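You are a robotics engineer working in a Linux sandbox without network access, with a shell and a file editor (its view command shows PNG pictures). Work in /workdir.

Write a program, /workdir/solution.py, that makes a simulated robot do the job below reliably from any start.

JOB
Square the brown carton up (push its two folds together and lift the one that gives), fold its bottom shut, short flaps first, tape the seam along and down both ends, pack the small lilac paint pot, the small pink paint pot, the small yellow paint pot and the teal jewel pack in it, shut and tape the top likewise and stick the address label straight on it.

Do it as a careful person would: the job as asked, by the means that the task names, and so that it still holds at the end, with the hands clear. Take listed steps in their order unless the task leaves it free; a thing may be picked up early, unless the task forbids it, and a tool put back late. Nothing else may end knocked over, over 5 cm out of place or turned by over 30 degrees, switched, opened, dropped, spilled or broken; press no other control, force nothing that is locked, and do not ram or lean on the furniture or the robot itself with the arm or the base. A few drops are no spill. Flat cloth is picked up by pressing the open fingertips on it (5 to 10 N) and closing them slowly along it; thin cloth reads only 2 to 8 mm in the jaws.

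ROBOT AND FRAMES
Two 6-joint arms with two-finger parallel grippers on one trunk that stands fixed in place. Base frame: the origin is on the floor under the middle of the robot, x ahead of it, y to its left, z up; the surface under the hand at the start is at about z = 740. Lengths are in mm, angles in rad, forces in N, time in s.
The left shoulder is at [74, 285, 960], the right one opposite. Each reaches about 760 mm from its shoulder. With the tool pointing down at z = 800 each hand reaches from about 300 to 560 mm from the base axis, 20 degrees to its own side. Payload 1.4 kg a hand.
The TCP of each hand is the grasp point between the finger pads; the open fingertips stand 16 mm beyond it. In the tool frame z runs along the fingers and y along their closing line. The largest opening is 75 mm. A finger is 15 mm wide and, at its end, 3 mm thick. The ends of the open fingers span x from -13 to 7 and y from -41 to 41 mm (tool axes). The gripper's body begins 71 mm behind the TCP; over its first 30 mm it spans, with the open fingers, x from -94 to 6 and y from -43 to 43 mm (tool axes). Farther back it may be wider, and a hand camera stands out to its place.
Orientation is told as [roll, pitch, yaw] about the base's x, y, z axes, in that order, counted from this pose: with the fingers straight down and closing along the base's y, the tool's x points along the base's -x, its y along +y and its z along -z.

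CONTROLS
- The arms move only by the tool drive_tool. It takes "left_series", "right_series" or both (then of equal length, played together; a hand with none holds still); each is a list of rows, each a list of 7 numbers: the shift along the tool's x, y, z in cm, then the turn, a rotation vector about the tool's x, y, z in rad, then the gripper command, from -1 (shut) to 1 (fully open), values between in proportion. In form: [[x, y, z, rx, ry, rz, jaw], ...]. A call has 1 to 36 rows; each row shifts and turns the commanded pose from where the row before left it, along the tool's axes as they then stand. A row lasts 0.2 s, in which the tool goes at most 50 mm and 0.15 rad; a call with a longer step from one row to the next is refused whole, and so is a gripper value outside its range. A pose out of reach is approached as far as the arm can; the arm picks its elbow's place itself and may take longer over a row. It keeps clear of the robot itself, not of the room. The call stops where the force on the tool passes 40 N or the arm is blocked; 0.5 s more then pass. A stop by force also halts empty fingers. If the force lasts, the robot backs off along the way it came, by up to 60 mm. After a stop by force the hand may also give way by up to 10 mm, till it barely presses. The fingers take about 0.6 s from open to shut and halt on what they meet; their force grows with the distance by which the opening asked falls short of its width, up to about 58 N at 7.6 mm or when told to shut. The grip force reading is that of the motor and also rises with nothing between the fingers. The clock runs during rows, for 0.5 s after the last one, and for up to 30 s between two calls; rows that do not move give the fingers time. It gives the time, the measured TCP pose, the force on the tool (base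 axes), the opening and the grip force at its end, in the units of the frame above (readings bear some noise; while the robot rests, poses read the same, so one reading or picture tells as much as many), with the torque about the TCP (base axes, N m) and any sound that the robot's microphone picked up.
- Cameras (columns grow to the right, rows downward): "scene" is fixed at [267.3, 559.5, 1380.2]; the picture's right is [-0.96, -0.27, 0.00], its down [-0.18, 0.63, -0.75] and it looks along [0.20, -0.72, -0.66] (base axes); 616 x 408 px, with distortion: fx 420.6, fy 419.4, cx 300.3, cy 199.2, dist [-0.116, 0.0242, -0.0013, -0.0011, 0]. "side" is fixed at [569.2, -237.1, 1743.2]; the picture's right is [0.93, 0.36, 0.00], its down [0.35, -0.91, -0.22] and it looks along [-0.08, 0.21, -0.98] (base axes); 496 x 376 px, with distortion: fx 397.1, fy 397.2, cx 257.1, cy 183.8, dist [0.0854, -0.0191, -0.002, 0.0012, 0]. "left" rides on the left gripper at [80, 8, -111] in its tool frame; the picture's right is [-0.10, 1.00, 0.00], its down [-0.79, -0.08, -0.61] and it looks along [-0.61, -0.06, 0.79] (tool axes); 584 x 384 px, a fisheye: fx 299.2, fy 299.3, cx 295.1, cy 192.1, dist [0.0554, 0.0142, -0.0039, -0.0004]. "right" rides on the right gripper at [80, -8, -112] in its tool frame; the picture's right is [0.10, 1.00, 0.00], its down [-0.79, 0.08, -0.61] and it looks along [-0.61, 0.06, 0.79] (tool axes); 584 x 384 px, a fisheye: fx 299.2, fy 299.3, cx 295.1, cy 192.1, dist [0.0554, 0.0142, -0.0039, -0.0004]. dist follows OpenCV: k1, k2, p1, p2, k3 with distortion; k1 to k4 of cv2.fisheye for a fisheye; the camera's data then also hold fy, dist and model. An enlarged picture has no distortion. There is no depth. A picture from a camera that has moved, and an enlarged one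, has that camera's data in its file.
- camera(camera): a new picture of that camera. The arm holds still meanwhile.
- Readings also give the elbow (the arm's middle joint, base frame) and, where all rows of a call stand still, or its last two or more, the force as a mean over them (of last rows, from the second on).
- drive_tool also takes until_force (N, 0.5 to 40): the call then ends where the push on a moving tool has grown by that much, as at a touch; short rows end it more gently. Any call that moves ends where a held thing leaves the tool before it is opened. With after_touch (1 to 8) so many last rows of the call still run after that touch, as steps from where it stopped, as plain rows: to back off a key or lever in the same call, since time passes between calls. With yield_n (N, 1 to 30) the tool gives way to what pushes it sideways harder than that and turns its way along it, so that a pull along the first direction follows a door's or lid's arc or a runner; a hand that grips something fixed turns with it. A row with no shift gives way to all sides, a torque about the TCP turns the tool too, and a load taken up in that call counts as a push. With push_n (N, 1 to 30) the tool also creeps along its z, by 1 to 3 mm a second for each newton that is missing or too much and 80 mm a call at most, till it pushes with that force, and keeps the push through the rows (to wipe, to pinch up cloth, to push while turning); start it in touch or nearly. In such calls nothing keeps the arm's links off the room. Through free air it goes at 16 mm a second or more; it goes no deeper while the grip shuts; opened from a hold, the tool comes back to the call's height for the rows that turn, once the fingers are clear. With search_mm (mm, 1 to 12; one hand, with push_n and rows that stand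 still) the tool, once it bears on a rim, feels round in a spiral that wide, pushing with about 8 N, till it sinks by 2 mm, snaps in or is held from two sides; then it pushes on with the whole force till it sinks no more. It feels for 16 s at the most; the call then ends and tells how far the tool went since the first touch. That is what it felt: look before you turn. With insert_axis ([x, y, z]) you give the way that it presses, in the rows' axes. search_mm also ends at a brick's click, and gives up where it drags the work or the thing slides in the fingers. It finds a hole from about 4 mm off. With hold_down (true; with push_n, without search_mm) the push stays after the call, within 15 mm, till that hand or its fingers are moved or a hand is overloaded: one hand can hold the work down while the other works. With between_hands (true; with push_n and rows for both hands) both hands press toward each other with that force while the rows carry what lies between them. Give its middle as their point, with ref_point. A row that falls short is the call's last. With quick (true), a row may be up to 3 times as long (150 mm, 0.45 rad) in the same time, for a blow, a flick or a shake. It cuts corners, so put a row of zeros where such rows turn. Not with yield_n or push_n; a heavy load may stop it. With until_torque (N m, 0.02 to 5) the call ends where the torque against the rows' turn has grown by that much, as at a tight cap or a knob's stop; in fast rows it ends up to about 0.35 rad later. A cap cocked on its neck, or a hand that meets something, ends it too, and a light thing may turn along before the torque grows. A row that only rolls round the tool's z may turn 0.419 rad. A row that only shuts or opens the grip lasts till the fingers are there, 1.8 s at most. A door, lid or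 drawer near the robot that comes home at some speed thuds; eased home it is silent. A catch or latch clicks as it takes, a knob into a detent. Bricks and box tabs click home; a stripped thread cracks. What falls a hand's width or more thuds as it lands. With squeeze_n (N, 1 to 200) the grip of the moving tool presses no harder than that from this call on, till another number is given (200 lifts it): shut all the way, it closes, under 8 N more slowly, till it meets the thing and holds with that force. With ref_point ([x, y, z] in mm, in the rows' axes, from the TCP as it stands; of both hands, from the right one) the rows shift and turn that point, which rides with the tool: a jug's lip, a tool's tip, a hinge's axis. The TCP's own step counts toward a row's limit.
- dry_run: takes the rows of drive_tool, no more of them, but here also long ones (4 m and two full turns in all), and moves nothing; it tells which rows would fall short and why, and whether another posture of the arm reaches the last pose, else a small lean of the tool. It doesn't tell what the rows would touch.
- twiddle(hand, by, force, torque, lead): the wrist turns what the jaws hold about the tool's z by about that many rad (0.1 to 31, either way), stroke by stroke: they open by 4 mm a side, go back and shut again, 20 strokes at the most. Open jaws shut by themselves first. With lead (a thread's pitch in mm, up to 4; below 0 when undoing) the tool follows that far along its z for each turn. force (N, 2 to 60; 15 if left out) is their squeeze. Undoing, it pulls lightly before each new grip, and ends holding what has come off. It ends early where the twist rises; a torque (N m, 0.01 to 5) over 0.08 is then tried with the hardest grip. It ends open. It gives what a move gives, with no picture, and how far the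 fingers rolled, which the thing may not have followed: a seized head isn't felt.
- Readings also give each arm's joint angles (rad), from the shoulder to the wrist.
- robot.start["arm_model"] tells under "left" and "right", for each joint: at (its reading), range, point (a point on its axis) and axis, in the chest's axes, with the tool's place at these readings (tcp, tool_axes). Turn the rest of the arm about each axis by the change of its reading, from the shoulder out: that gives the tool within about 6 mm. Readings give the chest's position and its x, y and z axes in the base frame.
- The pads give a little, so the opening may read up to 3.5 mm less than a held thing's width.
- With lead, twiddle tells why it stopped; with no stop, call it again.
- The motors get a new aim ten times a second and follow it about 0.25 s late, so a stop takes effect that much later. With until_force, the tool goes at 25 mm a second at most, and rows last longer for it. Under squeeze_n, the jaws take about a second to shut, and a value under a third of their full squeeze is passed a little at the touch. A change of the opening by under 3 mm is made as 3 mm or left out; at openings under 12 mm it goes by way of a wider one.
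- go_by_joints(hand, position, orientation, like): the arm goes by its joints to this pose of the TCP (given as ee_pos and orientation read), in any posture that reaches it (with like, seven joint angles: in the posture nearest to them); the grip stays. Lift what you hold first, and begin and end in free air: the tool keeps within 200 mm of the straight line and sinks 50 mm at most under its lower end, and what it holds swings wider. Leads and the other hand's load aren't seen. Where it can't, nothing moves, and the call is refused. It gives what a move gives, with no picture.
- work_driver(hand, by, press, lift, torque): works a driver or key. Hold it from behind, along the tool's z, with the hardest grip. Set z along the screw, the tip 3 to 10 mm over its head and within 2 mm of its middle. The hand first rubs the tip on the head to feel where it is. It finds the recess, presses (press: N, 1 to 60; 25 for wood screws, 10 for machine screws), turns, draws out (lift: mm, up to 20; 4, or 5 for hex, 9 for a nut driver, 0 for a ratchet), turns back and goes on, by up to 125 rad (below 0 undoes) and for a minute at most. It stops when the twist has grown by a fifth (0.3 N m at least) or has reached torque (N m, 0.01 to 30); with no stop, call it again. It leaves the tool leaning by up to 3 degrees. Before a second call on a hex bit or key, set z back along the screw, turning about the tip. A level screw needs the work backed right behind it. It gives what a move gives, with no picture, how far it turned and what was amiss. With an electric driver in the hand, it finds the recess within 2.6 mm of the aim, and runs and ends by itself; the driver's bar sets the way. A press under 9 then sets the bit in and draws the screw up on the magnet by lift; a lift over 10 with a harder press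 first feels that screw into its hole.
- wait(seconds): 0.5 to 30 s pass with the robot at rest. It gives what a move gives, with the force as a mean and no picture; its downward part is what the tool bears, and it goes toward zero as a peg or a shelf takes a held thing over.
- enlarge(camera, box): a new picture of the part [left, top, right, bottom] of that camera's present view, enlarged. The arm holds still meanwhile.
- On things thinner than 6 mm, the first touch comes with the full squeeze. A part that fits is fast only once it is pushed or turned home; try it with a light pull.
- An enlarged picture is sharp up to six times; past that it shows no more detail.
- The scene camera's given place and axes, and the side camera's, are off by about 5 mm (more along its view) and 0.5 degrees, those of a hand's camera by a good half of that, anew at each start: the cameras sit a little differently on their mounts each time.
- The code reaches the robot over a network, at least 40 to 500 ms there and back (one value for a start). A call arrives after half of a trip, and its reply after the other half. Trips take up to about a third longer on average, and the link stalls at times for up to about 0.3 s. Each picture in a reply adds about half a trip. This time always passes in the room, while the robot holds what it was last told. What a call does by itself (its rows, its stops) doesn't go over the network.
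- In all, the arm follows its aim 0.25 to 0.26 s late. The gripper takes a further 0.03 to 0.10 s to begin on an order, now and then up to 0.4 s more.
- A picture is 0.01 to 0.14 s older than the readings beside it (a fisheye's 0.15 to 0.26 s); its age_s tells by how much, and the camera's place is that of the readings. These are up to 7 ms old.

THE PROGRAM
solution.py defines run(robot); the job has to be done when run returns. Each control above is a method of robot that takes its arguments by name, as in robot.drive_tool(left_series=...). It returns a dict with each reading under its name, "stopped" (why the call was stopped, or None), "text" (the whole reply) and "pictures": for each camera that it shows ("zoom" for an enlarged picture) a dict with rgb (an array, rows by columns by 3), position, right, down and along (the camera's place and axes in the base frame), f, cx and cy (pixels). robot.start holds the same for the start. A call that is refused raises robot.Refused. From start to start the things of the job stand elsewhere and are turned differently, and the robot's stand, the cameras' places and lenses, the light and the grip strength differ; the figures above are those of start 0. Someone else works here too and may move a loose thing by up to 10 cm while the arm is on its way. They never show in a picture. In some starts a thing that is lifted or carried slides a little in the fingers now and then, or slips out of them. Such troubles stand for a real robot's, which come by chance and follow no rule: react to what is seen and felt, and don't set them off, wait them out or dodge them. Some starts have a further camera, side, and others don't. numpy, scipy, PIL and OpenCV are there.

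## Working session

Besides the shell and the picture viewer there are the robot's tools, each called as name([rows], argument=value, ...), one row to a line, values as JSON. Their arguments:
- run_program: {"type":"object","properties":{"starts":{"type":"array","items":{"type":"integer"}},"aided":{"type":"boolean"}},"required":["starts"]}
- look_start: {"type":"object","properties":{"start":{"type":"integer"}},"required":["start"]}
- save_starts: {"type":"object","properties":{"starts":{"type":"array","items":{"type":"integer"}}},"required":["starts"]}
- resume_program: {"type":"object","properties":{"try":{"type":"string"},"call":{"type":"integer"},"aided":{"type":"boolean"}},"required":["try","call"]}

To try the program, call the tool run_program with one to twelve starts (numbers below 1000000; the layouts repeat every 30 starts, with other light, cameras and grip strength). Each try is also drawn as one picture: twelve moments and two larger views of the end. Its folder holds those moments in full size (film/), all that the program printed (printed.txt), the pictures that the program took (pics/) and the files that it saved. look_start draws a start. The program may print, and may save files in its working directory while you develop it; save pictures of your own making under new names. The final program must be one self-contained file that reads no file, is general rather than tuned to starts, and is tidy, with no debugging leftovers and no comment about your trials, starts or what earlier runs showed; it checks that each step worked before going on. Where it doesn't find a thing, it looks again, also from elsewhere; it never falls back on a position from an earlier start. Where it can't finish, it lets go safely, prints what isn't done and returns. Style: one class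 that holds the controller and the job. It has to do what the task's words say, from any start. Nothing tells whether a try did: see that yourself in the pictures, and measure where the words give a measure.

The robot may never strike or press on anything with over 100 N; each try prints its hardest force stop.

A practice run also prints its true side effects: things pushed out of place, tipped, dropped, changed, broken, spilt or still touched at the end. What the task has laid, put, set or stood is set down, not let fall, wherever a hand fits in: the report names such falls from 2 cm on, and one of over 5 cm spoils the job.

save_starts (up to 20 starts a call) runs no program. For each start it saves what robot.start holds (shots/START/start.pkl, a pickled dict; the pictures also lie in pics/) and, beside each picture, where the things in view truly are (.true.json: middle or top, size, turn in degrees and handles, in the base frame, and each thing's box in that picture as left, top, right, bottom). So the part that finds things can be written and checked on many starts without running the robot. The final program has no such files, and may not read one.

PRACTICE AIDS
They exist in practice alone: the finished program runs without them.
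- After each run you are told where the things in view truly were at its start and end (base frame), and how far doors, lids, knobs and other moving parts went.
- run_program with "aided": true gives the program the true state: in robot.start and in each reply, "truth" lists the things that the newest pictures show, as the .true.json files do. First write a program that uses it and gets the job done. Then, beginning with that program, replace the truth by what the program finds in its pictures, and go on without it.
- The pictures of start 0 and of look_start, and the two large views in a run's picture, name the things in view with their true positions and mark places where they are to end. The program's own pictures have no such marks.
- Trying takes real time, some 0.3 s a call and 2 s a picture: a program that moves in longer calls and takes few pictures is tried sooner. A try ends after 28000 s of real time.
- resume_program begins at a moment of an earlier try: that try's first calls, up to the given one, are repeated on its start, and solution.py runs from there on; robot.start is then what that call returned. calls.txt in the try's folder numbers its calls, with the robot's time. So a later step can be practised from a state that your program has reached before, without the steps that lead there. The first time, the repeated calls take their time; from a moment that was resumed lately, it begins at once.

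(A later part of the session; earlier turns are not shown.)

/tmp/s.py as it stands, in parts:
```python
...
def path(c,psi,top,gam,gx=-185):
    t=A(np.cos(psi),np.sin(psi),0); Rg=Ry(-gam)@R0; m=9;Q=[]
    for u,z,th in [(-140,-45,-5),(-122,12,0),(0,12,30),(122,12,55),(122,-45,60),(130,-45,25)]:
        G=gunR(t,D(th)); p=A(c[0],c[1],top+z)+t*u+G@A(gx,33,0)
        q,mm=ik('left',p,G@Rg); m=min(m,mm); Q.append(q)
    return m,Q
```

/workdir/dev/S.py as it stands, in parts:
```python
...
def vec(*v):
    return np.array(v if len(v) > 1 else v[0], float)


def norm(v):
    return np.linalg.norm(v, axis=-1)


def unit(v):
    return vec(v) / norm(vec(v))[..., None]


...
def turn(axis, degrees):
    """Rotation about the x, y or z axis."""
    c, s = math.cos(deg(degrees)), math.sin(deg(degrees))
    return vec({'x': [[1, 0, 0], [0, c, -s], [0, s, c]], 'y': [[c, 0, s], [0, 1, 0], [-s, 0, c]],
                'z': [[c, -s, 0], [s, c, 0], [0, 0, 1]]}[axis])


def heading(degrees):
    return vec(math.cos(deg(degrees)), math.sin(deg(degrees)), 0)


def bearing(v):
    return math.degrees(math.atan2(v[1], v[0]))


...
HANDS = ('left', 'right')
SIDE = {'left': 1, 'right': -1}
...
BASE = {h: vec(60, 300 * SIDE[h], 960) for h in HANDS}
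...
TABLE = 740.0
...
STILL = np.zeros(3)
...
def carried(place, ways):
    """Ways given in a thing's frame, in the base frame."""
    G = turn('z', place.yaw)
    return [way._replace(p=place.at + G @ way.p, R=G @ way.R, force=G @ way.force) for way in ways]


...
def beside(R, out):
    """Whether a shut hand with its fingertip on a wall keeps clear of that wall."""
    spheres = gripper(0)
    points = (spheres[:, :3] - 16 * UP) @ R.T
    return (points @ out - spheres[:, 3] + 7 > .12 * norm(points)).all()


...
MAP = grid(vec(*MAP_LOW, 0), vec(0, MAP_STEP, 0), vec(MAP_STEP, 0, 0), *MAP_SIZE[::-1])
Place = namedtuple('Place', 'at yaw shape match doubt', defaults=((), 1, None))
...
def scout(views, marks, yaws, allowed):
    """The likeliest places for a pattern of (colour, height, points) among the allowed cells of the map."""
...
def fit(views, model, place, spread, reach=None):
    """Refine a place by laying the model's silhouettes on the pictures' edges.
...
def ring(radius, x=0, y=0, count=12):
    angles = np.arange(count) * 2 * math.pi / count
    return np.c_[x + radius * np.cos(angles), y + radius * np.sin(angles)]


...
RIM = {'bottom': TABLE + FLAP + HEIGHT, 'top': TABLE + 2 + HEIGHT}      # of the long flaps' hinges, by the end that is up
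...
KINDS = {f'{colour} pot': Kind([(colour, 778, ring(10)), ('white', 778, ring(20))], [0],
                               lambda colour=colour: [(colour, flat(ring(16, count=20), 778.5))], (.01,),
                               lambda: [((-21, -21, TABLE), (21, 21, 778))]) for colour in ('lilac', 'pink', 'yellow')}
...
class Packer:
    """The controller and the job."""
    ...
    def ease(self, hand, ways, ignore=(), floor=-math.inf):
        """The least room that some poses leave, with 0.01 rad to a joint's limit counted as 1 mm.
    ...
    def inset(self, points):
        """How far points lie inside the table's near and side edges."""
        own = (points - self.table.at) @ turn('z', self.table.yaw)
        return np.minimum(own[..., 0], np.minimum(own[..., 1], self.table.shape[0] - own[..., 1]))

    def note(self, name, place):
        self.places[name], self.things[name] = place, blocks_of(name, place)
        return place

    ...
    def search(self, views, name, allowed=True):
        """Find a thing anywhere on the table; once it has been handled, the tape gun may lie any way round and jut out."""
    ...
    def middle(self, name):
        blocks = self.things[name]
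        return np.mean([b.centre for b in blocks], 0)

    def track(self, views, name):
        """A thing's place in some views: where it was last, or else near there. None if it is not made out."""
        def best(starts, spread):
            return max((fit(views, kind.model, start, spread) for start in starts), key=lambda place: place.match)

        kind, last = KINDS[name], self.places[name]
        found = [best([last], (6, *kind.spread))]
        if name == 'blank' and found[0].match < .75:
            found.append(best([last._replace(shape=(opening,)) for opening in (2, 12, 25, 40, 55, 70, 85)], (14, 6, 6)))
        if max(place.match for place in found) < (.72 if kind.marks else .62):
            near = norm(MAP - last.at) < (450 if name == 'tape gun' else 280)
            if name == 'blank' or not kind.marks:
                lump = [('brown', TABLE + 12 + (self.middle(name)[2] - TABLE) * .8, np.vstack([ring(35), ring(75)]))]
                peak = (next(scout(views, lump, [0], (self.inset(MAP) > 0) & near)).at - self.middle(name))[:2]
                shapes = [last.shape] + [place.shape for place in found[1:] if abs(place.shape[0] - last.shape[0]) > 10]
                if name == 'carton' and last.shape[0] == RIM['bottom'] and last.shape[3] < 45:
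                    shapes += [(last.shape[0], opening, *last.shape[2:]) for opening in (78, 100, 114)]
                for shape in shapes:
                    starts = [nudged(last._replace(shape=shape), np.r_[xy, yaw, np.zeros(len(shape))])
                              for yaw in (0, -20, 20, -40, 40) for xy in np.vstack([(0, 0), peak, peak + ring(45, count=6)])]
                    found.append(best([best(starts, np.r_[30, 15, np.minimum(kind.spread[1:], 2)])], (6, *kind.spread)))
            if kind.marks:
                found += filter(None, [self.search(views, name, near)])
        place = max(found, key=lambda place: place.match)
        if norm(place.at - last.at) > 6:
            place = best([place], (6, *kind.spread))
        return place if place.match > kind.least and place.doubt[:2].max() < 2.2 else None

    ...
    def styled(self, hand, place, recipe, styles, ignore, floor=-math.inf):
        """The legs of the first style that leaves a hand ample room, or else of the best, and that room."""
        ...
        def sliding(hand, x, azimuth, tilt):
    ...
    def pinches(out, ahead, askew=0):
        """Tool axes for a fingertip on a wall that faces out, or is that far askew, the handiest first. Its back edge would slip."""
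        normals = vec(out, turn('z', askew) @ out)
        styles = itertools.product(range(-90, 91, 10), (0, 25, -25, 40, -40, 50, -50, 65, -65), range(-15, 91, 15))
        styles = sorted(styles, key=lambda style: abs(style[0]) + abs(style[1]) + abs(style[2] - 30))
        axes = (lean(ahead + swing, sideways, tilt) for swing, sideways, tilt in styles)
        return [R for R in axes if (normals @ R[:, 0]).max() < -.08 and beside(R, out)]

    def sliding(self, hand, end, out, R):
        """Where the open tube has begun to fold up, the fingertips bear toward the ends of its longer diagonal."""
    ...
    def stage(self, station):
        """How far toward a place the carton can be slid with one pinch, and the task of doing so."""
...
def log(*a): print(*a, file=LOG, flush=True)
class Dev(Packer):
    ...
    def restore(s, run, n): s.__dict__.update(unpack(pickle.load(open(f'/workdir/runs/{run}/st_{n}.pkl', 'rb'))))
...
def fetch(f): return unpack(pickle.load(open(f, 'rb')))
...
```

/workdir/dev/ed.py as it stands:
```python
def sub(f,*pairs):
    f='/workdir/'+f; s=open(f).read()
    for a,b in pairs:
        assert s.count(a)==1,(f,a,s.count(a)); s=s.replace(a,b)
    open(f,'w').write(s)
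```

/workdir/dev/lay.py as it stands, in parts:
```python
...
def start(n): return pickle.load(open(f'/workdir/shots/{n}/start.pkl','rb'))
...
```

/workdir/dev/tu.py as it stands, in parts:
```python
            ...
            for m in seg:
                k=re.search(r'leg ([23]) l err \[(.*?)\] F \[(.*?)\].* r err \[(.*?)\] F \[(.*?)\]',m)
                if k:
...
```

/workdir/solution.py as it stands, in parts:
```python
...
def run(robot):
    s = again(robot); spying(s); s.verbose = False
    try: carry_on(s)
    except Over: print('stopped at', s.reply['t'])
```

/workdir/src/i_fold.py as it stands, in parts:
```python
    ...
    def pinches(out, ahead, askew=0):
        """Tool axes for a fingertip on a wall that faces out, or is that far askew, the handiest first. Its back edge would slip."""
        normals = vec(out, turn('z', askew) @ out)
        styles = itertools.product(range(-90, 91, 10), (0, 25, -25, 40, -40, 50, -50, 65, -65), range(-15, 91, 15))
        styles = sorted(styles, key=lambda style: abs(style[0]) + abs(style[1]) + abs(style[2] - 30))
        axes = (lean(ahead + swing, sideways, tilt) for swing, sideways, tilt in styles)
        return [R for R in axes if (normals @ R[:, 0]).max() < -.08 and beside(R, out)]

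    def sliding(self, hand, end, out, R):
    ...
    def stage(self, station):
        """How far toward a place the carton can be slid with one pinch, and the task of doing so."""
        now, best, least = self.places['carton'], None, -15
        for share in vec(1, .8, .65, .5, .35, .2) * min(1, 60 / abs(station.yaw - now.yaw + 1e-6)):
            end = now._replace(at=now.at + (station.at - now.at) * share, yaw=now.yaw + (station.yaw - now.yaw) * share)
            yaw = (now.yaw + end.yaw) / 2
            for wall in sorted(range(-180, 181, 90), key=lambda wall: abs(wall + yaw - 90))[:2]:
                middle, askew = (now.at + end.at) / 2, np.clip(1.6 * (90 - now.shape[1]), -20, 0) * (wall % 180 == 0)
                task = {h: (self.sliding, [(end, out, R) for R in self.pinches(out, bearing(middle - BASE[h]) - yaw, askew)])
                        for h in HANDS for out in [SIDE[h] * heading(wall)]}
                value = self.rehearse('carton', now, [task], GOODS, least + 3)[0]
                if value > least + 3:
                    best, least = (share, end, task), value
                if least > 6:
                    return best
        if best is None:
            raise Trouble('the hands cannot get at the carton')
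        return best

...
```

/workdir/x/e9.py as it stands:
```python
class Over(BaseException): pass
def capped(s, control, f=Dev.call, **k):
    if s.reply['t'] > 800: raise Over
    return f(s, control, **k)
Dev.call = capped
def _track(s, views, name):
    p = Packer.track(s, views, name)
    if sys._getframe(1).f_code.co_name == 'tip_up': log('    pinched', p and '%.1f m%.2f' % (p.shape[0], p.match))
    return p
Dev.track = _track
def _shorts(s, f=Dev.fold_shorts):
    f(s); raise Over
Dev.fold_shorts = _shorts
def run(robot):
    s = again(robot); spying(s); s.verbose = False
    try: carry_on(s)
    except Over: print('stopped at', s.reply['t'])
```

```bash
cd /workdir; cp v/final_121.py solution.py; cat runs/129_start168/log.txt | head -70 | cut -c1-200
```

```text
resumed /workdir/runs/128_start168/log.txt 172
#172 t319 > close bottom
#172 t319 >> fold_shorts
#172 t319 >>> choose_station carton (400 -16 90°) 70
    station (400 -16 90°) 
#172 t319 >>> bring (400 -16 90°)
#178   saw carton (522 -42 90°) [917.  82.  -3.  -0.  -0.  -1.] m0.81 err [-3.9 12.7] 0.3°
#178 T:  bw=81 lw=98 rw=98 ([526.0, -55.0, 911.0], -90.0) 90
#179   leg 1 l err [-3.  1. -1.] F [1. 1. 2.] w0 r err [-4. -2.  2.] F [-0. -1.  2.] w0 
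#180 T:  bw=81 lw=98 rw=98 ([526.0, -55.0, 911.0], -90.0) 90
#182   leg 2 l err [ -7. -18.   5.] F [-5.  2.  3.] w0 r err [-5. 20.  1.] F [ 1. -0.  0.] w0 
#183 T:  bw=81 lw=98 rw=98 ([573.0, -42.0, 911.0], -112.0) 90
#184   leg 3 l err [-12. -14.   5.] F [ 4. -1. -3.] w0 r err [-6. 18.  6.] F [ 4. -0. -1.] w0 
#185 T:  lw=98 rw=98 ([574.0, -41.0, 911.0], -112.0) 90
#186   leg 4 l err [-3. -1. -3.] F [ 0. -0. -4.] w0 r err [ 3. -1. -1.] F [ 0.  1. -3.] w0 
#187 T:  lw=98 rw=98 ([574.0, -41.0, 911.0], -112.0) 90
#191   saw carton (579 -31 68°) [917.  82.   1.  -1.   0.   0.] m0.82 err [ 5.  10.4] 0.5°
#191 T:  lw=98 rw=98 ([574.0, -41.0, 911.0], -112.0) 90
#191 t339 >>> choose_station carton (400 -16 90°) 100
    station (400 -16 90°) 
#191 t339 >>> bring (400 -16 90°)
#197   saw carton (575 -30 68°) [917.  81.  -2.  -1.  -0.   0.] m0.88 err [ 1.4 11.2] 0.4°
#197 T:  bw=81 lw=98 rw=98 ([574.0, -41.0, 911.0], -112.0) 90
#198   leg 1 l err [ -6.   1. -12.] F [ 8. -0. -2.] w0 r err [-1. -0.  3.] F [-5. -1.  1.] w0 
#199 T:  bw=81 lw=98 rw=98 ([574.0, -41.0, 911.0], -112.0) 90
#201   leg 2 l err [5. 0. 4.] F [ 7.  5. -2.] w0 r err [ 6. -2.  5.] F [-7. -6.  0.] w0 
#202 T:  bw=85 lw=94 rw=94 ([579.0, -36.0, 911.0], -111.0) 90
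#203   leg 3 l err [ -7. -19.  17.] F [ 3. -1. -3.] w0 r err [-11.  13.   5.] F [ 3. -0. -1.] w0 
#204 T:  lw=67 rw=67 ([548.0, -23.0, 911.0], -76.0) 90
#205   leg 4 l err [-2.  1.  2.] F [ 2. -2. -4.] w0 r err [2. 1. 0.] F [-1.  1. -2.] w0 
#206 T:  lw=67 rw=67 ([548.0, -23.0, 911.0], -76.0) 90
!! TROUBLE shut and tape the bottom Trouble('the carton is not to be seen') [('_shorts', 2948), ('fold_shorts', 2008), ('set_up', 1962), ('position', 1709), ('bring', 1950), ('locate', 1318)]
#228 t388 > withdraw
#231 t398 > close bottom
#231 t398 >> fold_shorts
#231 t398 >>> choose_station carton (400 -16 90°) 70
    station (400 -16 90°) stay
#237 t407 >>> inspect carton
!! TROUBLE shut and tape the bottom Trouble('the carton is not to be seen') [('close', 2414), ('_shorts', 2948), ('fold_shorts', 2009), ('approach', 1468), ('inspect', 1324), ('locate', 1318)]
#261 t439 > withdraw
#264 t448 > close bottom
#264 t448 >> fold_shorts
#264 t448 >>> choose_station carton (400 -16 90°) 70
    station (400 -16 90°) stay
#270 t457 >>> inspect carton
!! TROUBLE shut and tape the bottom Trouble('the carton is not to be seen') [('close', 2414), ('_shorts', 2948), ('fold_shorts', 2009), ('approach', 1468), ('inspect', 1324), ('locate', 1318)]
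#294 t489 > withdraw
#297 t498 > withdraw
```

```bash
cd /workdir/v; cat > tr168.py <<'E'
import sys, time; sys.path.insert(0,'../dev')
from S import *
import S
import glob
s = Dev.__new__(Dev)
s.restore('128_start168', 172)
for ns in ((207,208,209,210),(213,214,215,216)):
    vs=[fetch(glob.glob(f'/workdir/runs/129_start168/views/{n:03d}_*.pkl')[0]) for n in ns]
    views=[v for v,t in vs]
    last=s.note('carton', Place(vec(400,-16,0), 90, (RIM['bottom'],81,0,0,0,0)))
    lump = [('brown', TABLE + 12 + (s.middle('carton')[2] - TABLE) * .8, np.vstack([ring(35), ring(75)]))]
    near = norm(MAP - last.at) < 280
    g=scout(views, lump, [0], (s.inset(MAP) > 0) & near)
    print('peak', next(g), s.middle('carton'))
    p=fit(views, standing_carton, Place(vec(550,-52,0),104,(917,113,0,0,0,0)), (6,*KINDS['carton'].spread)); print('truth start',p)
    t0=time.process_time(); p=s.track(views,'carton'); print(ns, p, time.process_time()-t0)
E
OMP_NUM_THREADS=1 python3 tr168.py; cd ..; python3 dev/pk.py 129_start168 scene 330 342 3 1.5 130,60,480,330; grep -n "def scout" -A25 src/b_see.py; grep -n "def touch" -A14 src/*.py; grep -n "def beside" -A8 src/*.py; grep -n "def lean" -A6 src/*.py
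```

```text
peak Place(at=array([ 640., -116.,    0.]), yaw=0, shape=(), match=np.float32(0.7248854), doubt=None) [400.  -16.  867.5]
truth start Place(at=array([550.5, -52. ,   0. ]), yaw=np.float64(104.35743129850312), shape=array([917. , 112.9,   0.9,  -1.1,   0.7,  -0.7]), match=np.float64(0.7789115646258503), doubt=array([0.4, 0.6, 0.2, 0. , 0.4, 0.8, 0.9, 0.7, 1. ]))
(207, 208, 209, 210) Place(at=array([550.5, -52. ,   0. ]), yaw=np.float64(104.37796230151098), shape=array([917. , 112.9,   0.9,  -1.1,   0.7,  -0.7]), match=np.float64(0.7835051546391752), doubt=array([0.4, 0.6, 0.2, 0. , 0.4, 0.8, 0.9, 0.7, 1. ])) 11.940195044
peak Place(at=array([ 636., -112.,    0.]), yaw=0, shape=(), match=np.float32(0.7793974), doubt=None) [400.  -16.  867.5]
truth start Place(at=array([548.5, -52.9,   0. ]), yaw=np.float64(103.9885080995543), shape=array([917. , 112.8,  -0.7,  -1.2,   0.8,   0.3]), match=np.float64(0.8666666666666667), doubt=array([0.5, 0.6, 0.3, 0. , 0.4, 0.8, 0.9, 0.8, 0.9]))
(213, 214, 215, 216) Place(at=array([548.5, -52.9,   0. ]), yaw=np.float64(103.97948799753615), shape=array([917. , 112.8,  -0.8,  -1.2,   0.8,   0.3]), match=np.float64(0.8642659279778393), doubt=array([0.5, 0.6, 0.3, 0. , 0.4, 0.8, 0.9, 0.9, 0.9])) 12.055443694
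[('183', '332.4', '212_scene'), ('185', '337.0', '214_scene'), ('187', '338.9', '216_scene'), ('188', '338.9', '217_scene')]
49:def scout(views, marks, yaws, allowed):
50-    """The likeliest places for a pattern of (colour, height, points) among the allowed cells of the map."""
51-    maps = [np.pad(votes(views, colour, z), 100, constant_values=-1) for colour, z, _ in marks]
52-    scores = np.zeros((len(yaws), *MAP_SIZE), np.float32)
53-    for yaw, score in zip(yaws, scores):
54-        for plane, (_, _, points) in zip(maps, marks):
55-            for i, j in (vec(points) @ turn('z', yaw)[:2, :2].T / MAP_STEP + 100.5).astype(int):
56-                score += plane[i:i + MAP_SIZE[0], j:j + MAP_SIZE[1]] / len(points) / len(marks)
57-    best = np.where(allowed, scores.max(0), -1)
58-    for _ in range(3):
59-        cell = np.unravel_index(best.argmax(), MAP_SIZE)
60-        yield Place(MAP[cell], yaws[scores[:, cell[0], cell[1]].argmax()], (), best[cell])
61-        best[norm(MAP - MAP[cell]) < 70] = -1
62-
63-
64-def outline(faces):
65-    """Points all round each face (faces by points by 3)."""
66-    count = max(1, 40 // faces.shape[1])
67-    shares = ((np.arange(count) + .5) / count)[:, None]
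68-    sides = faces[:, :, None] + (np.roll(faces, -1, 1) - faces)[:, :, None] * shares
69-    return sides.reshape(len(faces), -1, 3)
70-
71-
72-def edges(view, colour, faces, reach):
73-    """Where the picture has the silhouette of some faces: which outline points show, their normals, and by how
74-    many pixels the edge lies outside of each (nan where there is none)."""
src/b_const.py:42:def touch(point, R, toward, force=STILL, jaw=0):
src/b_const.py-43-    """The way whose fingertip bears on a face at the point, coming at it along toward."""
src/b_const.py-44-    weight = np.exp(TIP_CORNERS @ (toward @ R) / 1.5)
src/b_const.py-45-    return Way(vec(point) - R @ (weight @ TIP_CORNERS / weight.sum()), R, jaw, vec(force))
src/b_const.py-46-
src/b_const.py-47-
src/b_const.py-48-def shifted(way, shift, **changes):
src/b_const.py-49-    return way._replace(p=way.p + shift, **changes)
src/b_const.py-50-
src/b_const.py-51-
src/b_const.py-52-def carried(place, ways):
src/b_const.py-53-    """Ways given in a thing's frame, in the base frame."""
src/b_const.py-54-    G = turn('z', place.yaw)
src/b_const.py-55-    return [way._replace(p=place.at + G @ way.p, R=G @ way.R, force=G @ way.force) for way in ways]
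src/b_const.py-56-
src/b_const.py:71:def beside(R, out):
src/b_const.py-72-    """Whether a shut hand with its fingertip on a wall keeps clear of that wall."""
src/b_const.py-73-    spheres = gripper(0)
src/b_const.py-74-    points = (spheres[:, :3] - 16 * UP) @ R.T
src/b_const.py-75-    return (points @ out - spheres[:, 3] + 7 > .12 * norm(points)).all()
src/b_const.py-76-
src/b_const.py-77-
src/b_const.py-78-class Trouble(Exception):
src/b_const.py-79-    """A step cannot be done."""
src/a_math.py:74:def lean(azimuth, sideways, tilt):
src/a_math.py-75-    """Like aim(), with the fingers also leaning to the left of the azimuth."""
src/a_math.py-76-    return turn('z', azimuth) @ turn('x', sideways) @ aim(0, tilt)
src/a_math.py-77-
src/a_math.py-78-
src/a_math.py-79-# ---------------------------------------------------------------- the arms
src/a_math.py-80-
```

View /workdir/v/a.png

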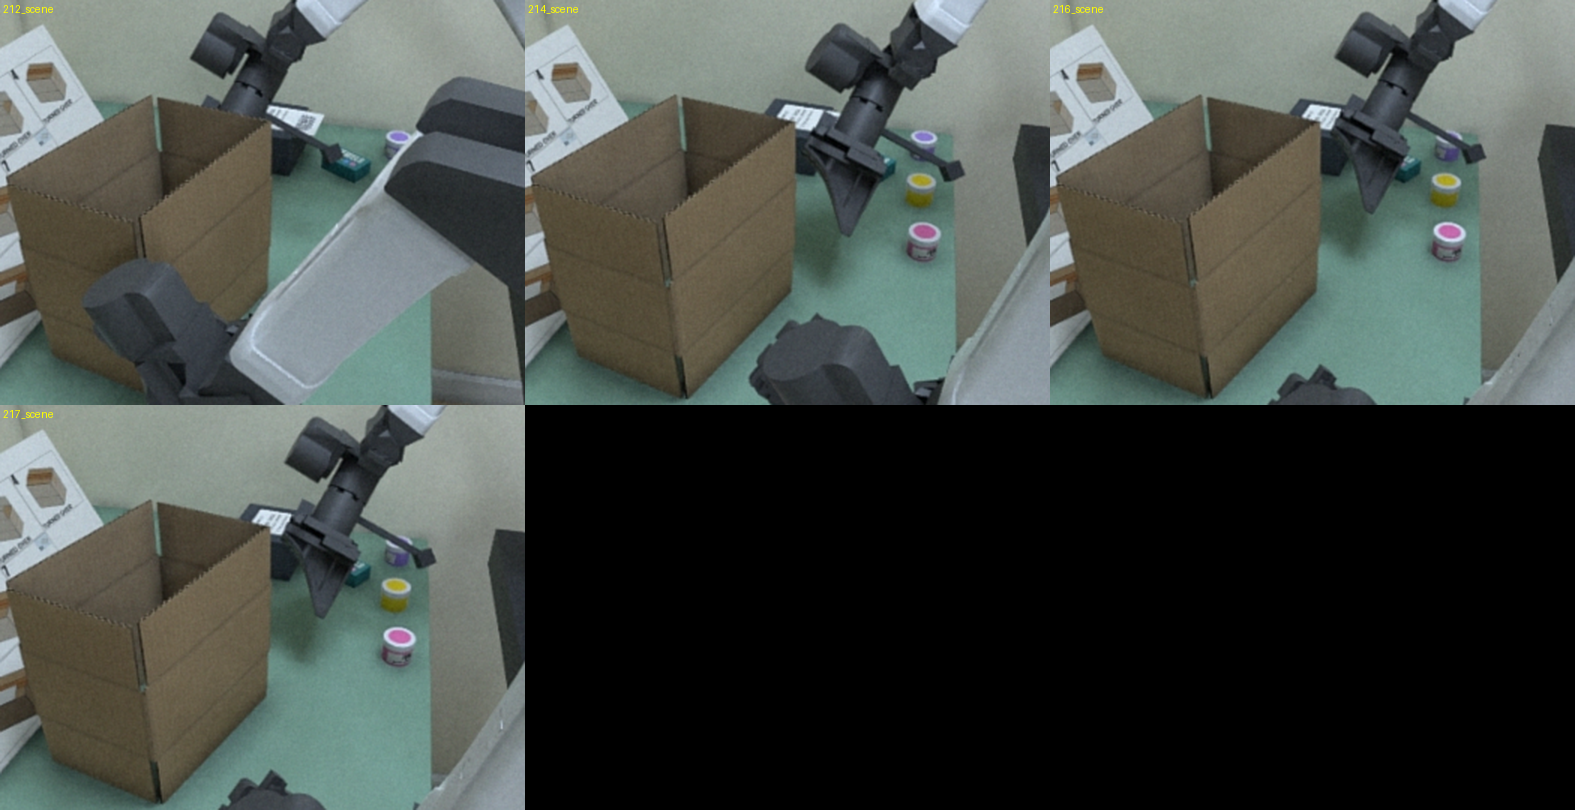

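```bash
cd /workdir; cat src/f_plan.py; cat v/st1.py; sed -n 30,70p src/b_const.py
```

```text
    # ------------------------------------------------------------ planning
    # A recipe gives, for a hand and a style, some legs: lists of ways in the frame of the thing worked on.
    # A task holds a recipe and the styles to choose from for each hand that takes part.

    def styled(self, hand, place, recipe, styles, ignore, floor=-math.inf):
        """The legs of the first style that leaves a hand ample room, or else of the best, and that room."""
        best = None
        for style in styles:
            legs = [carried(place, leg) for leg in recipe(hand, *style)]
            value = self.ease(hand, sum(legs, []), ignore, floor)
            if value > floor:
                best, floor = legs, value
            if floor >= AMPLE:
                break
        return best, floor

    def rehearse(self, name, place, tasks, ignore=(), floor=-math.inf):
        """The least room that some tasks leave with the thing at that place, and the spheres that the arms pass."""
        least, passed = math.inf, [NOTHING]
        for task in tasks:
            for h, (recipe, styles) in task.items():
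                legs, value = self.styled(h, place, recipe, styles, (name, 'table', *HANDS, *ignore), floor)
                if legs is None:
                    return floor, None
                least = min(least, value)
                passed += [self.spheres(h, self.solve(h, way)[0], way) for way in sum(legs, [])]
        return least, np.vstack(passed)

    @staticmethod
    def on_the_way(name, start, end, sweep=(), count=5):
        """The blocks of a thing at some places between two; at the last also those that it is going to sweep."""
        change = np.r_[(end.at - start.at)[:2], end.yaw - start.yaw, np.zeros(len(start.shape))]
        way = [blocks_of(name, nudged(start, change * share)) for share in np.linspace(0, 1, count + int(abs(change[2]) / 25))]
        return way[:-1] + [way[-1] + [block(end.at, turn('z', end.yaw), *box) for box in sweep]]

    def in_the_way(self, passed, blocks):
        """Those of the goods that stand in the way of some spheres and blocks, the nearest first."""
        names = [name for name in GOODS if name in self.things and
                 min(room(passed, self.things[name]).min(), room(shell(self.things[name]), blocks).min(initial=99)) < 10]
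        return sorted(names, key=lambda name: norm(self.middle(name) - BASE['right']))

    def footing(self, place, feet):
        """How far the points on which a thing has to rest lie inside the table's edges.

        Where the work has had to move in from the edge, an overhang counts less as long as the middle is well borne.
        """
        lack = AMPLE - self.inset(place.at + feet @ turn('z', place.yaw).T).min()
        return AMPLE - lack / (1 + norm(self.inward) / 40 * (self.inset(place.at + feet.mean(0) @ turn('z', place.yaw).T) > 55))

    def passage(self, name, end, fixtures, feet):
        """The room that a thing has on its way to a place, and its first stop: that place, or one clear of an obstacle."""
        def room_between(a, b):
            first, *rest = (room(np.c_[at + own[:, :3] @ turn('z', yaw).T, own[:, 3]], fixtures)
                            for at, yaw in zip(np.linspace(a.at, b.at, 14), np.linspace(a.yaw, b.yaw, 14)))
            return AMPLE + 2 * (np.min(rest, 0) - np.minimum(first, 14)).min()

        now = self.places[name]
        own = shell(blocks_of(name, now._replace(at=STILL, yaw=0)), 8)
        best = room_between(now, end), end
        for shift, yaw in itertools.product(np.vstack([(0, 0), ring(45, count=8), ring(85, count=8)]), (end.yaw, now.yaw)):
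            stop = now._replace(at=now.at + vec(*shift, 0), yaw=yaw)
            if best[0] < AMPLE - 6 and self.footing(stop, feet) > -10 and room_between(now, stop) > AMPLE - 2:
                best = max(best, (min(AMPLE, room_between(stop, end)) - 4, stop), key=lambda way: way[0])
        return best

    def choose_station(self, name, ideal, swings, tasks, feet, sweep, lane, bonus, reach=150):
        """A place near the ideal one at which a thing stands firm and the tasks can be done, and the first stop on the way.

        The lane, given as spheres, is left free for a hand that has to get past.
        """
        now = self.places[name]
        fixtures = [CHEST] + [b for other, blocks in self.things.items() if other not in (name, *GOODS) for b in blocks]
        steps = np.arange(-reach, reach + 1, 25)
        wishes = [(math.hypot(x, y, 3 * swing), now._replace(at=ideal.at + vec(x, y, 0), yaw=ideal.yaw + swing))
                  for x, y, swing in itertools.product(steps, steps, swings) if math.hypot(x, y) <= reach]
        if min(swings) - 8 < now.yaw - ideal.yaw < max(swings) + 8:
            wishes.append((math.hypot(norm(now.at - ideal.at), 3 * (now.yaw - ideal.yaw)) - bonus, now))
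        best, least = None, 600
        for cost, place in sorted(wishes, key=lambda wish: wish[0]):
            floor = AMPLE - (least - cost) / 15
            value = min(AMPLE, self.footing(place, feet))
            if value > floor:
                way = self.on_the_way(name, now, place, sweep)
                value = min(value, room(shell(way[-1]), fixtures).min() + 5, room(lane, way[-1]).min(initial=AMPLE) + 5)
            if value > floor:
                left, passed = self.rehearse(name, place, tasks, GOODS, floor)
                value = min(value, left)
            if value > floor:
                left, stop = self.passage(name, place, fixtures, feet)
                cost += 15 * (AMPLE - min(value, left)) + 50 * len(self.in_the_way(passed, sum(way, [])))
                if cost < least:
                    best, least = (place, stop), cost
        if best is None:
            raise Trouble(f'there is no room on the table to work on the {name}')
        return best

    def approach(self, name, task, ignore=()):
        """Take the hands to the start of a task and look again from there; returns each hand's legs."""
        for _ in range(4):
            place, plan = self.places[name], {}
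            for h, (recipe, choice) in task.items():
                plan[h], value = self.styled(h, place, recipe, choice, (name, 'table', *HANDS, *ignore))
                if value < -15:
                    raise Trouble(f'the {h} hand cannot get at the {name}')
            for h in HANDS:
                if h not in task and self.cargo[h] is None:
                    self.stand_by(h)
            try:
                self.travel(hold=4, **{h: legs[0][0] for h, legs in plan.items()})
            except HeldUp:
                self.locate(name, [h for h in HANDS if self.cargo[h] is None])
                continue
            now = self.track(self.pictures_of(self.middle(name)), name)
            if now is None:
                now = self.inspect(name, [h for h in HANDS if self.cargo[h] is None])
                if norm(now.at - place.at) < 8 and abs(now.yaw - place.yaw) < 4:
                    self.travel(**{h: legs[0][0] for h, legs in plan.items()})
            self.note(name, now)
            if norm(now.at - place.at) < 8 and abs(now.yaw - place.yaw) < 4:
                return self.moved_along(plan, place, now)
        raise Trouble(f'the {name} does not stay put')

    @staticmethod
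    def moved_along(plan, old, new):
        change = Place(new.at - turn('z', new.yaw - old.yaw) @ old.at, new.yaw - old.yaw)
        return {h: [carried(change, leg) for leg in legs] for h, legs in plan.items()}

    def follow(self, plan, leg, hands=HANDS, **options):
        """Play one leg of a plan."""
        return self.move(**{h: legs[leg] for h, legs in plan.items() if h in hands}, **options)

import sys; sys.path.insert(0,'../dev')
from ideal import *
cases=[(18,523,-64,110,95,400,-17,90,'FAIL'),(22,501,-52,106,96,400,1,90,'FAIL'),(22,515,-33,120,111,400,1,90,'FAIL'),(7,464,66,105,100,400,3,90,'FAIL'),
(4,494,130,112,96,425,20,95,'ok'),(10,536,74,120,96,400,2,90,'ok'),(10,532,23,115,101,400,1,90,'ok'),(22,520,-15,133,112,400,1,90,'ok'),(18,352,-10,121,106,400,-17,90,'ok'),(25,496,-89,70,82,400,-16,90,'ok'),(27,553,-48,77,81,400,20,90,'ok'),(12,497,110,102,81,400,45,95,'ok'),(18,522,-65,103,89,400,-16,90,'ok')]
S={}
for n,x,y,yaw,o,X,Y,W,res in cases:
    m=n if n<14 else 0; s=S[m]=S.get(m) or setup(m)
    for k in ("blank",*GOODS,*(("label","tape gun")*(n>13))):
        if k in s.places: s.forget(k)
    now=s.note('carton',Place(vec(x,y,0),yaw,(917,o,0,0,0,0)))
    share,end,task=Packer.stage(s,now._replace(at=vec(X,Y,0),yaw=W)); t=''
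    for h,(rec,sty) in task.items():
        legs,v=s.styled(h,now,rec,sty,('carton','table',*HANDS)); w=legs[2][0]; out=-unit(w.force); nrm=turn('z',(90-o)*(abs(out@heading(yaw))>.7))@out
        t+=' %s x·out %.2f x·n %.2f y·n %.2f room %.0f'%(h[0],out@w.R[:,0],nrm@w.R[:,0],nrm@w.R[:,1],v)
    print(n,yaw,o,res,'%.1f'%share,t)
NOTHING = np.zeros((0, 4))
SLACK = 8                                               # by which the blank slides up to the left fingertip
LABEL_ASIDE = 30                                        # from the seam to the label's middle
BAR = 22                                                # N with which a hand holds the carton down for taping
STEEP = 30                                              # greatest tilt of a grasp that suits the packing
AMPLE = 14                                              # mm of room that are enough for any move


def tip_at(point, R, force=STILL, jaw=0):
    return Way(vec(point) - 16 * R[:, 2], R, jaw, vec(force))


def touch(point, R, toward, force=STILL, jaw=0):
    """The way whose fingertip bears on a face at the point, coming at it along toward."""
    weight = np.exp(TIP_CORNERS @ (toward @ R) / 1.5)
    return Way(vec(point) - R @ (weight @ TIP_CORNERS / weight.sum()), R, jaw, vec(force))


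def shifted(way, shift, **changes):
    return way._replace(p=way.p + shift, **changes)


def carried(place, ways):
    """Ways given in a thing's frame, in the base frame."""
    G = turn('z', place.yaw)
    return [way._replace(p=place.at + G @ way.p, R=G @ way.R, force=G @ way.force) for way in ways]


def towed(way, start, end, drag=0):
    """Ways that take a hand along with a thing from one place to another, in the frame of the first."""
    shift, swing = (end.at - start.at) @ turn('z', start.yaw), end.yaw - start.yaw
    ways = [carried(Place(shift * share, swing * share), [way])[0] for share in np.linspace(0, 1, 5)]
    return [w._replace(force=w.force + drag * unit(ways[-1].p - way.p + 1e-6)) for w in ways]


def hinged(inward, angle):
    """For a flap folded inward by an angle: the direction from its hinge to its edge, and that of folding on."""
    sin, cos = math.sin(deg(angle)), math.cos(deg(angle))
    return inward * sin + UP * cos, inward * cos - UP * sin
```

```bash
cd /workdir; python3 - <<'E'
import sys; sys.path.insert(0,'dev')
from ed import sub
sub('src/e_find.py',("last.shape[0] == RIM['bottom'] and last.shape[3] < 45","last.shape[0] > RIM['bottom'] - 5 and last.shape[3] < 45"))
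E
./build.sh; cp v/final_121.py solution.py; cd v; cat > st2.py <<'E'
import sys; sys.path.insert(0,'../dev')
from S import *
import S, glob
runs=sorted(glob.glob('/workdir/runs/1[12][96789]_start*/log.txt'))
runs=[f for f in runs if f.split('/')[-2][:3] in ('119','126','127','128')][int(sys.argv[1])::2]
for f in runs:
    L=open(f).read(); run=f.split('/')[-2]
    m=re.search(r'== saved square up at call (\d+)',L)
    if not m: continue
    rest=L[m.end():]
    b=re.search(r'>>> bring \((\S+) (\S+) (\S+)°\)',rest)
    if not b or 'saved' in rest[:b.start()]: continue
    s=Dev.__new__(Dev); s.restore(run,int(m.group(1))); s.__dict__.setdefault('inward',STILL)
    now=s.places['carton']
    if abs(now.shape[1]-90)<3.5: continue
    s.reply={}
    seg=rest[b.end():]
    legs_log=re.findall(r'leg ([23]) l err \[(.*?)\] F \[(.*?)\].* r err \[(.*?)\] F',seg)[:2]
    lo,hi={'119':(0,0),'126':(0,0)}.get(run[:3],(-20,10))
    old=Packer.pinches
    S.Packer.pinches=staticmethod(lambda out,ahead,askew=0,o=old: o(out,ahead,np.clip(1.6*(90-now.shape[1]),lo,hi)*(abs(out[0])>.5)))
    try:
        share,end,task=Packer.stage(s,now._replace(at=vec(float(b.group(1)),float(b.group(2)),0),yaw=float(b.group(3)))); t=''
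        for h,(rec,sty) in task.items():
            legs,v=s.styled(h,now,rec,sty,('carton','table',*HANDS)); w=legs[2][0]; out=-unit(w.force); nrm=turn('z',(90-now.shape[1])*(abs(out@heading(now.yaw))>.7))@out
            t+=' | %s n=(%5.2f %5.2f %5.2f) pull=(%5.2f %5.2f %5.2f)'%(h[0],*(nrm@w.R),*(unit(end.at-now.at)@w.R))
        sl=' '.join('%3.0f'%((vec(x[1].split())-vec(x[3].split()))@heading(now.yaw)) for x in legs_log)
        print(run.replace('_start','/').ljust(8),'%3.0f %4.0f %3.0f o%3.0f'%(*now.at[:2],now.yaw,now.shape[1]),t,' slip',sl,flush=True)
    except Exception as e: print(run,repr(e))
    S.Packer.pinches=staticmethod(old)
E
export OMP_NUM_THREADS=1; (python3 st2.py 0 > s0.txt 2>&1 & python3 st2.py 1 > s1.txt 2>&1; wait); sort s0.txt s1.txt | cut -c1-200
```

```text
119/126  503  107  91 o 82  | l n=(-0.05  0.73 -0.68) pull=( 0.83 -0.56  0.06) | r n=(-0.25 -0.76 -0.60) pull=( 0.65 -0.32 -0.69)  slip  -1  -1
119/130  532   23 115 o101  | l n=(-0.15  0.69 -0.71) pull=( 0.44 -0.48 -0.76) | r n=(-0.04 -0.76 -0.65) pull=( 0.62  0.59 -0.52)  slip   2  -2
119/131  549  139  98 o 94  | l n=(-0.17  0.75 -0.64) pull=( 0.82 -0.56  0.07) | r n=(-0.06 -0.78 -0.62) pull=( 0.45 -0.11 -0.88)  slip  -1   2
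119/137  468  -32  79 o 81  | l n=( 0.05  0.70 -0.71) pull=( 0.86  0.02 -0.51) | r n=(-0.26 -0.76 -0.59) pull=( 0.91  0.37 -0.17)  slip   4   2
126/150  477   25  80 o 82  | l n=(-0.02  0.72 -0.69) pull=( 0.92 -0.32 -0.22) | r n=(-0.16 -0.72 -0.68) pull=( 0.44  0.48 -0.76)  slip   2   2
126/157  464   66 105 o100  | l n=(-0.23  0.76 -0.61) pull=( 0.86 -0.51  0.00) | r n=( 0.02 -0.71 -0.70) pull=( 0.76 -0.19 -0.62)  slip  -2 -31
126/158  501   16 103 o 97  | l n=(-0.21  0.76 -0.62) pull=( 0.85  0.03 -0.52) | r n=(-0.04 -0.73 -0.68) pull=( 0.92  0.35 -0.19)  slip   1   0
126/75   481  246 106 o 99  | l n=(-0.17  0.85 -0.50) pull=( 0.46 -0.89  0.03) | r n=(-0.06 -0.73 -0.68) pull=( 0.43 -0.51 -0.74)  slip   4 -39
127/108  590  -53 111 o 80  | l n=(-0.13  0.60 -0.79) pull=( 0.46  0.05 -0.88) | r n=(-0.26 -0.89 -0.37) pull=( 0.59  0.72 -0.36)  slip   0 -26
127/112  474  -22  84 o 86  | l n=(-0.16  0.75 -0.64) pull=( 0.84  0.06 -0.54) | r n=(-0.22 -0.76 -0.61) pull=( 0.92  0.28 -0.26)  slip   4   3
127/131  446   -6 101 o 85  | l n=(-0.17  0.76 -0.63) pull=( 0.75  0.20 -0.63) | r n=(-0.17 -0.76 -0.63) pull=( 0.90  0.43 -0.10)  slip  -0  -2
127/156  512  104  85 o 86  | l n=(-0.13  0.70 -0.70) pull=( 0.79 -0.61 -0.07) | r n=(-0.18 -0.76 -0.63) pull=( 0.71 -0.26 -0.66)  slip   2  -0
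127/27   501  -15  61 o 81  | l n=(-0.13  0.75 -0.65) pull=( 0.92 -0.17 -0.36) | r n=(-0.28 -0.77 -0.58) pull=( 0.88  0.03 -0.48)  slip   2  -2
128/168  524  -44  90 o 81  | l n=(-0.12  0.60 -0.79) pull=( 0.64 -0.22 -0.74) | r n=(-0.25 -0.76 -0.60) pull=( 0.92  0.34 -0.20)  slip  -1 -31
128/171  490  148 111 o 81  | l n=(-0.09  0.44 -0.89) pull=( 0.77 -0.62  0.13) | r n=(-0.24 -0.76 -0.60) pull=( 0.68 -0.29 -0.67)  slip -35 -27
128/177  488  -14  71 o 81  | l n=(-0.14  0.61 -0.78) pull=( 0.70 -0.34 -0.63) | r n=(-0.16 -0.71 -0.69) pull=( 0.48  0.69 -0.54)  slip   3   3
128/183  564  -28  86 o 95  | l n=(-0.15  0.75 -0.64) pull=( 0.90 -0.10 -0.42) | r n=(-0.17 -0.76 -0.63) pull=( 0.92  0.18 -0.36)  slip   3   3
128/184  543  140 107 o 82  | l n=(-0.16  0.62 -0.76) pull=( 0.75 -0.54 -0.39) | r n=(-0.22 -0.88 -0.43) pull=( 0.54  0.09 -0.84)  slip   2   4
```

```bash
cd /workdir/v; cat > st3.py <<'E'
import sys; sys.path.insert(0,'../dev')
from S import *
import S
s=Dev.__new__(Dev); s.restore('128_start168',172); s.reply={}
now=s.places['carton']; st=now._replace(at=vec(400,-16,0),yaw=90)
for h in HANDS:
  for ask in (0,10):
    out=SIDE[h]*heading(0); mid=(now.at+st.at)/2
    Rs=s.pinches(out,bearing(mid-BASE[h])-90,ask); nrm=turn('z',9)@out
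    print(h,ask,len(Rs))
    for R in Rs[:9]:
        legs=[carried(now,l) for l in s.sliding(h,st,out,R)]
        print('   n',(nrm@R).round(2).tolist(),'z',(turn('z',90)@R[:,2]).round(2).tolist(),'room %.0f'%s.ease(h,sum(legs,[]),('carton','table',*HANDS)))
E
OMP_NUM_THREADS=1 python3 st3.py; grep -n "TIP_CORNERS" ../src/*.py | head -3
```

```text
left 0 110
   n [-0.08, 0.6, -0.79] z [0.68, -0.7, -0.23] room -4
   n [0.0, 0.51, -0.86] z [0.47, -0.8, -0.38] room 32
   n [-0.03, 0.73, -0.69] z [0.4, -0.63, -0.66] room 61
   n [0.01, 0.5, -0.86] z [0.35, -0.82, -0.45] room 47
   n [-0.06, 0.67, -0.74] z [0.52, -0.66, -0.54] room 56
   n [-0.07, 0.43, -0.9] z [0.43, -0.85, -0.32] room 32
   n [-0.16, 0.71, -0.69] z [0.79, -0.57, -0.23] room -101
   n [-0.13, 0.6, -0.79] z [0.6, -0.71, -0.38] room 33
   n [-0.09, 0.61, -0.79] z [0.38, -0.74, -0.56] room 56
left 10 84
   n [-0.16, 0.71, -0.69] z [0.79, -0.57, -0.23] room -101
   n [-0.13, 0.6, -0.79] z [0.6, -0.71, -0.38] room 33
   n [-0.19, 0.76, -0.62] z [0.51, -0.55, -0.66] room 62
   n [-0.28, 0.6, -0.75] z [0.77, -0.63, -0.0] room -165
   n [-0.22, 0.51, -0.83] z [0.64, -0.74, -0.2] room 1
   n [-0.14, 0.57, -0.81] z [0.49, -0.75, -0.45] room 48
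   n [-0.21, 0.73, -0.65] z [0.62, -0.56, -0.54] room 45
   n [-0.21, 0.5, -0.84] z [0.57, -0.76, -0.32] room 32
   n [-0.25, 0.67, -0.69] z [0.71, -0.59, -0.38] room 31
right 0 114
   n [-0.25, -0.76, -0.6] z [0.35, 0.66, -0.66] room 57
   n [-0.23, -0.88, -0.43] z [0.71, 0.54, -0.45] room 30
   n [-0.26, -0.74, -0.62] z [0.46, 0.7, -0.54] room 57
   n [-0.4, -0.76, -0.51] z [0.46, 0.59, -0.66] room 57
   n [-0.31, -0.64, -0.7] z [0.33, 0.76, -0.56] room 57
   n [-0.26, -0.82, -0.51] z [0.74, 0.63, -0.23] room 4
   n [-0.29, -0.69, -0.66] z [0.54, 0.75, -0.38] room 40
   n [-0.39, -0.76, -0.51] z [0.58, 0.61, -0.54] room 48
   n [-0.34, -0.62, -0.71] z [0.43, 0.78, -0.45] room 56
right 10 107
   n [-0.25, -0.76, -0.6] z [0.35, 0.66, -0.66] room 57
   n [-0.23, -0.88, -0.43] z [0.71, 0.54, -0.45] room 30
   n [-0.26, -0.74, -0.62] z [0.46, 0.7, -0.54] room 57
   n [-0.4, -0.76, -0.51] z [0.46, 0.59, -0.66] room 57
   n [-0.31, -0.64, -0.7] z [0.33, 0.76, -0.56] room 57
   n [-0.26, -0.82, -0.51] z [0.74, 0.63, -0.23] room 4
   n [-0.29, -0.69, -0.66] z [0.54, 0.75, -0.38] room 40
   n [-0.39, -0.76, -0.51] z [0.58, 0.61, -0.54] room 48
   n [-0.34, -0.62, -0.71] z [0.43, 0.78, -0.45] room 56
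../src/b_const.py:6:TIP_CORNERS = vec([(x, y, 16) for x in (-4, 7) for y in (-2.5, 2.5)])
../src/b_const.py:44:    weight = np.exp(TIP_CORNERS @ (toward @ R) / 1.5)
../src/b_const.py:45:    return Way(vec(point) - R @ (weight @ TIP_CORNERS / weight.sum()), R, jaw, vec(force))
```

```bash
cd /workdir; python3 - <<'E'
import sys; sys.path.insert(0,'dev')
from ed import sub
sub('src/i_fold.py',("np.clip(1.6 * (90 - now.shape[1]), -20, 0)","np.clip(1.6 * (90 - now.shape[1]), -20, 12)"),
("""        \"\"\"Tool axes for a fingertip on a wall that faces out, or is that far askew, the handiest first. Its back edge would slip.\"\"\"
""","""        \"\"\"Tool axes for a fingertip on a wall that faces out, or is that far askew, the handiest first.

        Its back edge would slip, and on a wall that is askew it holds best from the side.
        \"\"\"
"""),
("""        return [R for R in axes if (normals @ R[:, 0]).max() < -.08 and beside(R, out)]
""","""        axes = [R for R in axes if (normals @ R[:, 0]).max() < -.08 and beside(R, out)]
        return sorted(axes, key=lambda R: abs(askew) > 6 and normals[1] @ R[:, 2] < -.73)
"""))
E
./build.sh x/e9.py
```

```text
(no output)
```

resume_program(try="128_start168", call=172, aided=true)

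```text
start 168: the program ran to its end; ended at 364 s after 38 calls; force stops 0; side effects: none; picture: runs/130_start168/film.png
truly, at the start (base frame, mm): brown carton middle [509.0, -22.0, 742.0], turned -100.0 degrees; small lilac paint pot middle [370.0, -329.0, 759.0], turned 95.0 degrees; brown carton inside top [465.0, -14.0, 818.0], turned -100.0 degrees; small pink paint pot middle [297.0, -229.0, 759.0], turned -137.0 degrees; small yellow paint pot middle [472.0, -331.0, 759.0], turned 10.0 degrees; teal jewel pack middle [389.0, -432.0, 753.0], turned 148.0 degrees; address label middle [496.0, -452.0, 815.0], turned -97.0 degrees; brown carton front bottom flap middle [421.0, -7.0, 742.0], turned to 0.0 degrees (shut 90.0, open 0.0); brown carton left bottom flap middle [431.0, 27.0, 748.0], turned to 0.0 degrees (shut 90.0, open 0.0); brown carton back bottom flap middle [396.0, -155.0, 751.0], turned to 0.0 degrees (shut 90.0, open 0.0); brown carton left wall middle [515.0, 13.0, 748.0], turned to 2.0 degrees (shut 90.0, open 0.0); brown carton back wall middle [483.0, -170.0, 751.0], turned to 178.0 degrees (shut 90.0, open 0.0); red tape gun middle [481.0, 215.0, 769.0], turned 8.0 degrees; label feeder middle [522.0, -455.0, 777.0], turned -97.0 degrees; brown carton left top flap middle [599.0, -2.0, 748.0], turned to 0.0 degrees (shut 90.0, open 0.0); brown carton front top flap middle [596.0, -37.0, 742.0], turned to 0.0 degrees (shut 90.0, open 0.0)
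truly, at the end (base frame, mm): brown carton middle [334.0, -24.0, 866.0], turned -91.0 degrees; brown carton inside top [411.0, -25.0, 911.0], turned -91.0 degrees; small pink paint pot middle [297.0, -229.0, 759.0], turned -137.0 degrees; small yellow paint pot middle [306.0, -360.0, 759.0], turned 31.0 degrees; teal jewel pack middle [389.0, -432.0, 753.0], turned 148.0 degrees; brown carton right bottom flap middle [410.0, -99.0, 915.0], turned to 87.4 degrees (shut 90.0, open 0.0); brown carton left bottom flap middle [412.0, 49.0, 911.0], turned to 94.0 degrees (shut 90.0, open 0.0); brown carton right wall middle [410.0, -137.0, 866.0], turned to 89.5 degrees (shut 90.0, open 0.0); brown carton left wall middle [412.0, 87.0, 866.0], turned to 89.5 degrees (shut 90.0, open 0.0); brown carton front bottom flap middle [335.0, -24.0, 955.0], turned to 0.9 degrees (shut 90.0, open 0.0); brown carton back bottom flap middle [488.0, -27.0, 955.0], turned to 0.0 degrees (shut 90.0, open 0.0); brown carton back wall middle [488.0, -27.0, 866.0], turned to 90.5 degrees (shut 90.0, open 0.0); brown carton right top flap middle [409.0, -137.0, 782.0], turned to -0.0 degrees (shut 90.0, open 0.0); brown carton left top flap middle [412.0, 86.0, 782.0], turned to 1.3 degrees (shut 90.0, open 0.0); red tape gun middle [481.0, 215.0, 769.0], turned 8.0 degrees; brown carton front top flap middle [335.0, -24.0, 778.0], turned to 1.8 degrees (shut 90.0, open 0.0)
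truly, parts that move: brown carton front bottom flap turns from 90 (shut) to 0 (open) degrees: 0 at the start, 0 to 0.9 on the way, 0.9 at the end; brown carton left bottom flap turns from 90 (shut) to 0 (open) degrees: 0 at the start, 0 to 166 on the way, 94 at the end; brown carton back bottom flap turns from 90 (shut) to 0 (open) degrees: 0 at the start, 0 to 0 on the way, 0 at the end; brown carton left wall turns from 90 (shut) to 0 (open) degrees: 2 at the start, 2 to 98.4 on the way, 89.5 at the end; brown carton back wall turns from 90 (shut) to 0 (open) degrees: 178 at the start, 81.6 to 178 on the way, 90.5 at the end; brown carton left top flap turns from 90 (shut) to 0 (open) degrees: 0 at the start, 0 to 1.3 on the way, 1.3 at the end; brown carton front top flap turns from 90 (shut) to 0 (open) degrees: 0 at the start, 0 to 1.8 on the way, 1.8 at the end; brown carton right bottom flap turns from 90 (shut) to 0 (open) degrees: 0 at the start, 0 to 156.3 on the way, 87.4 at the end
stopped at 363.7
```

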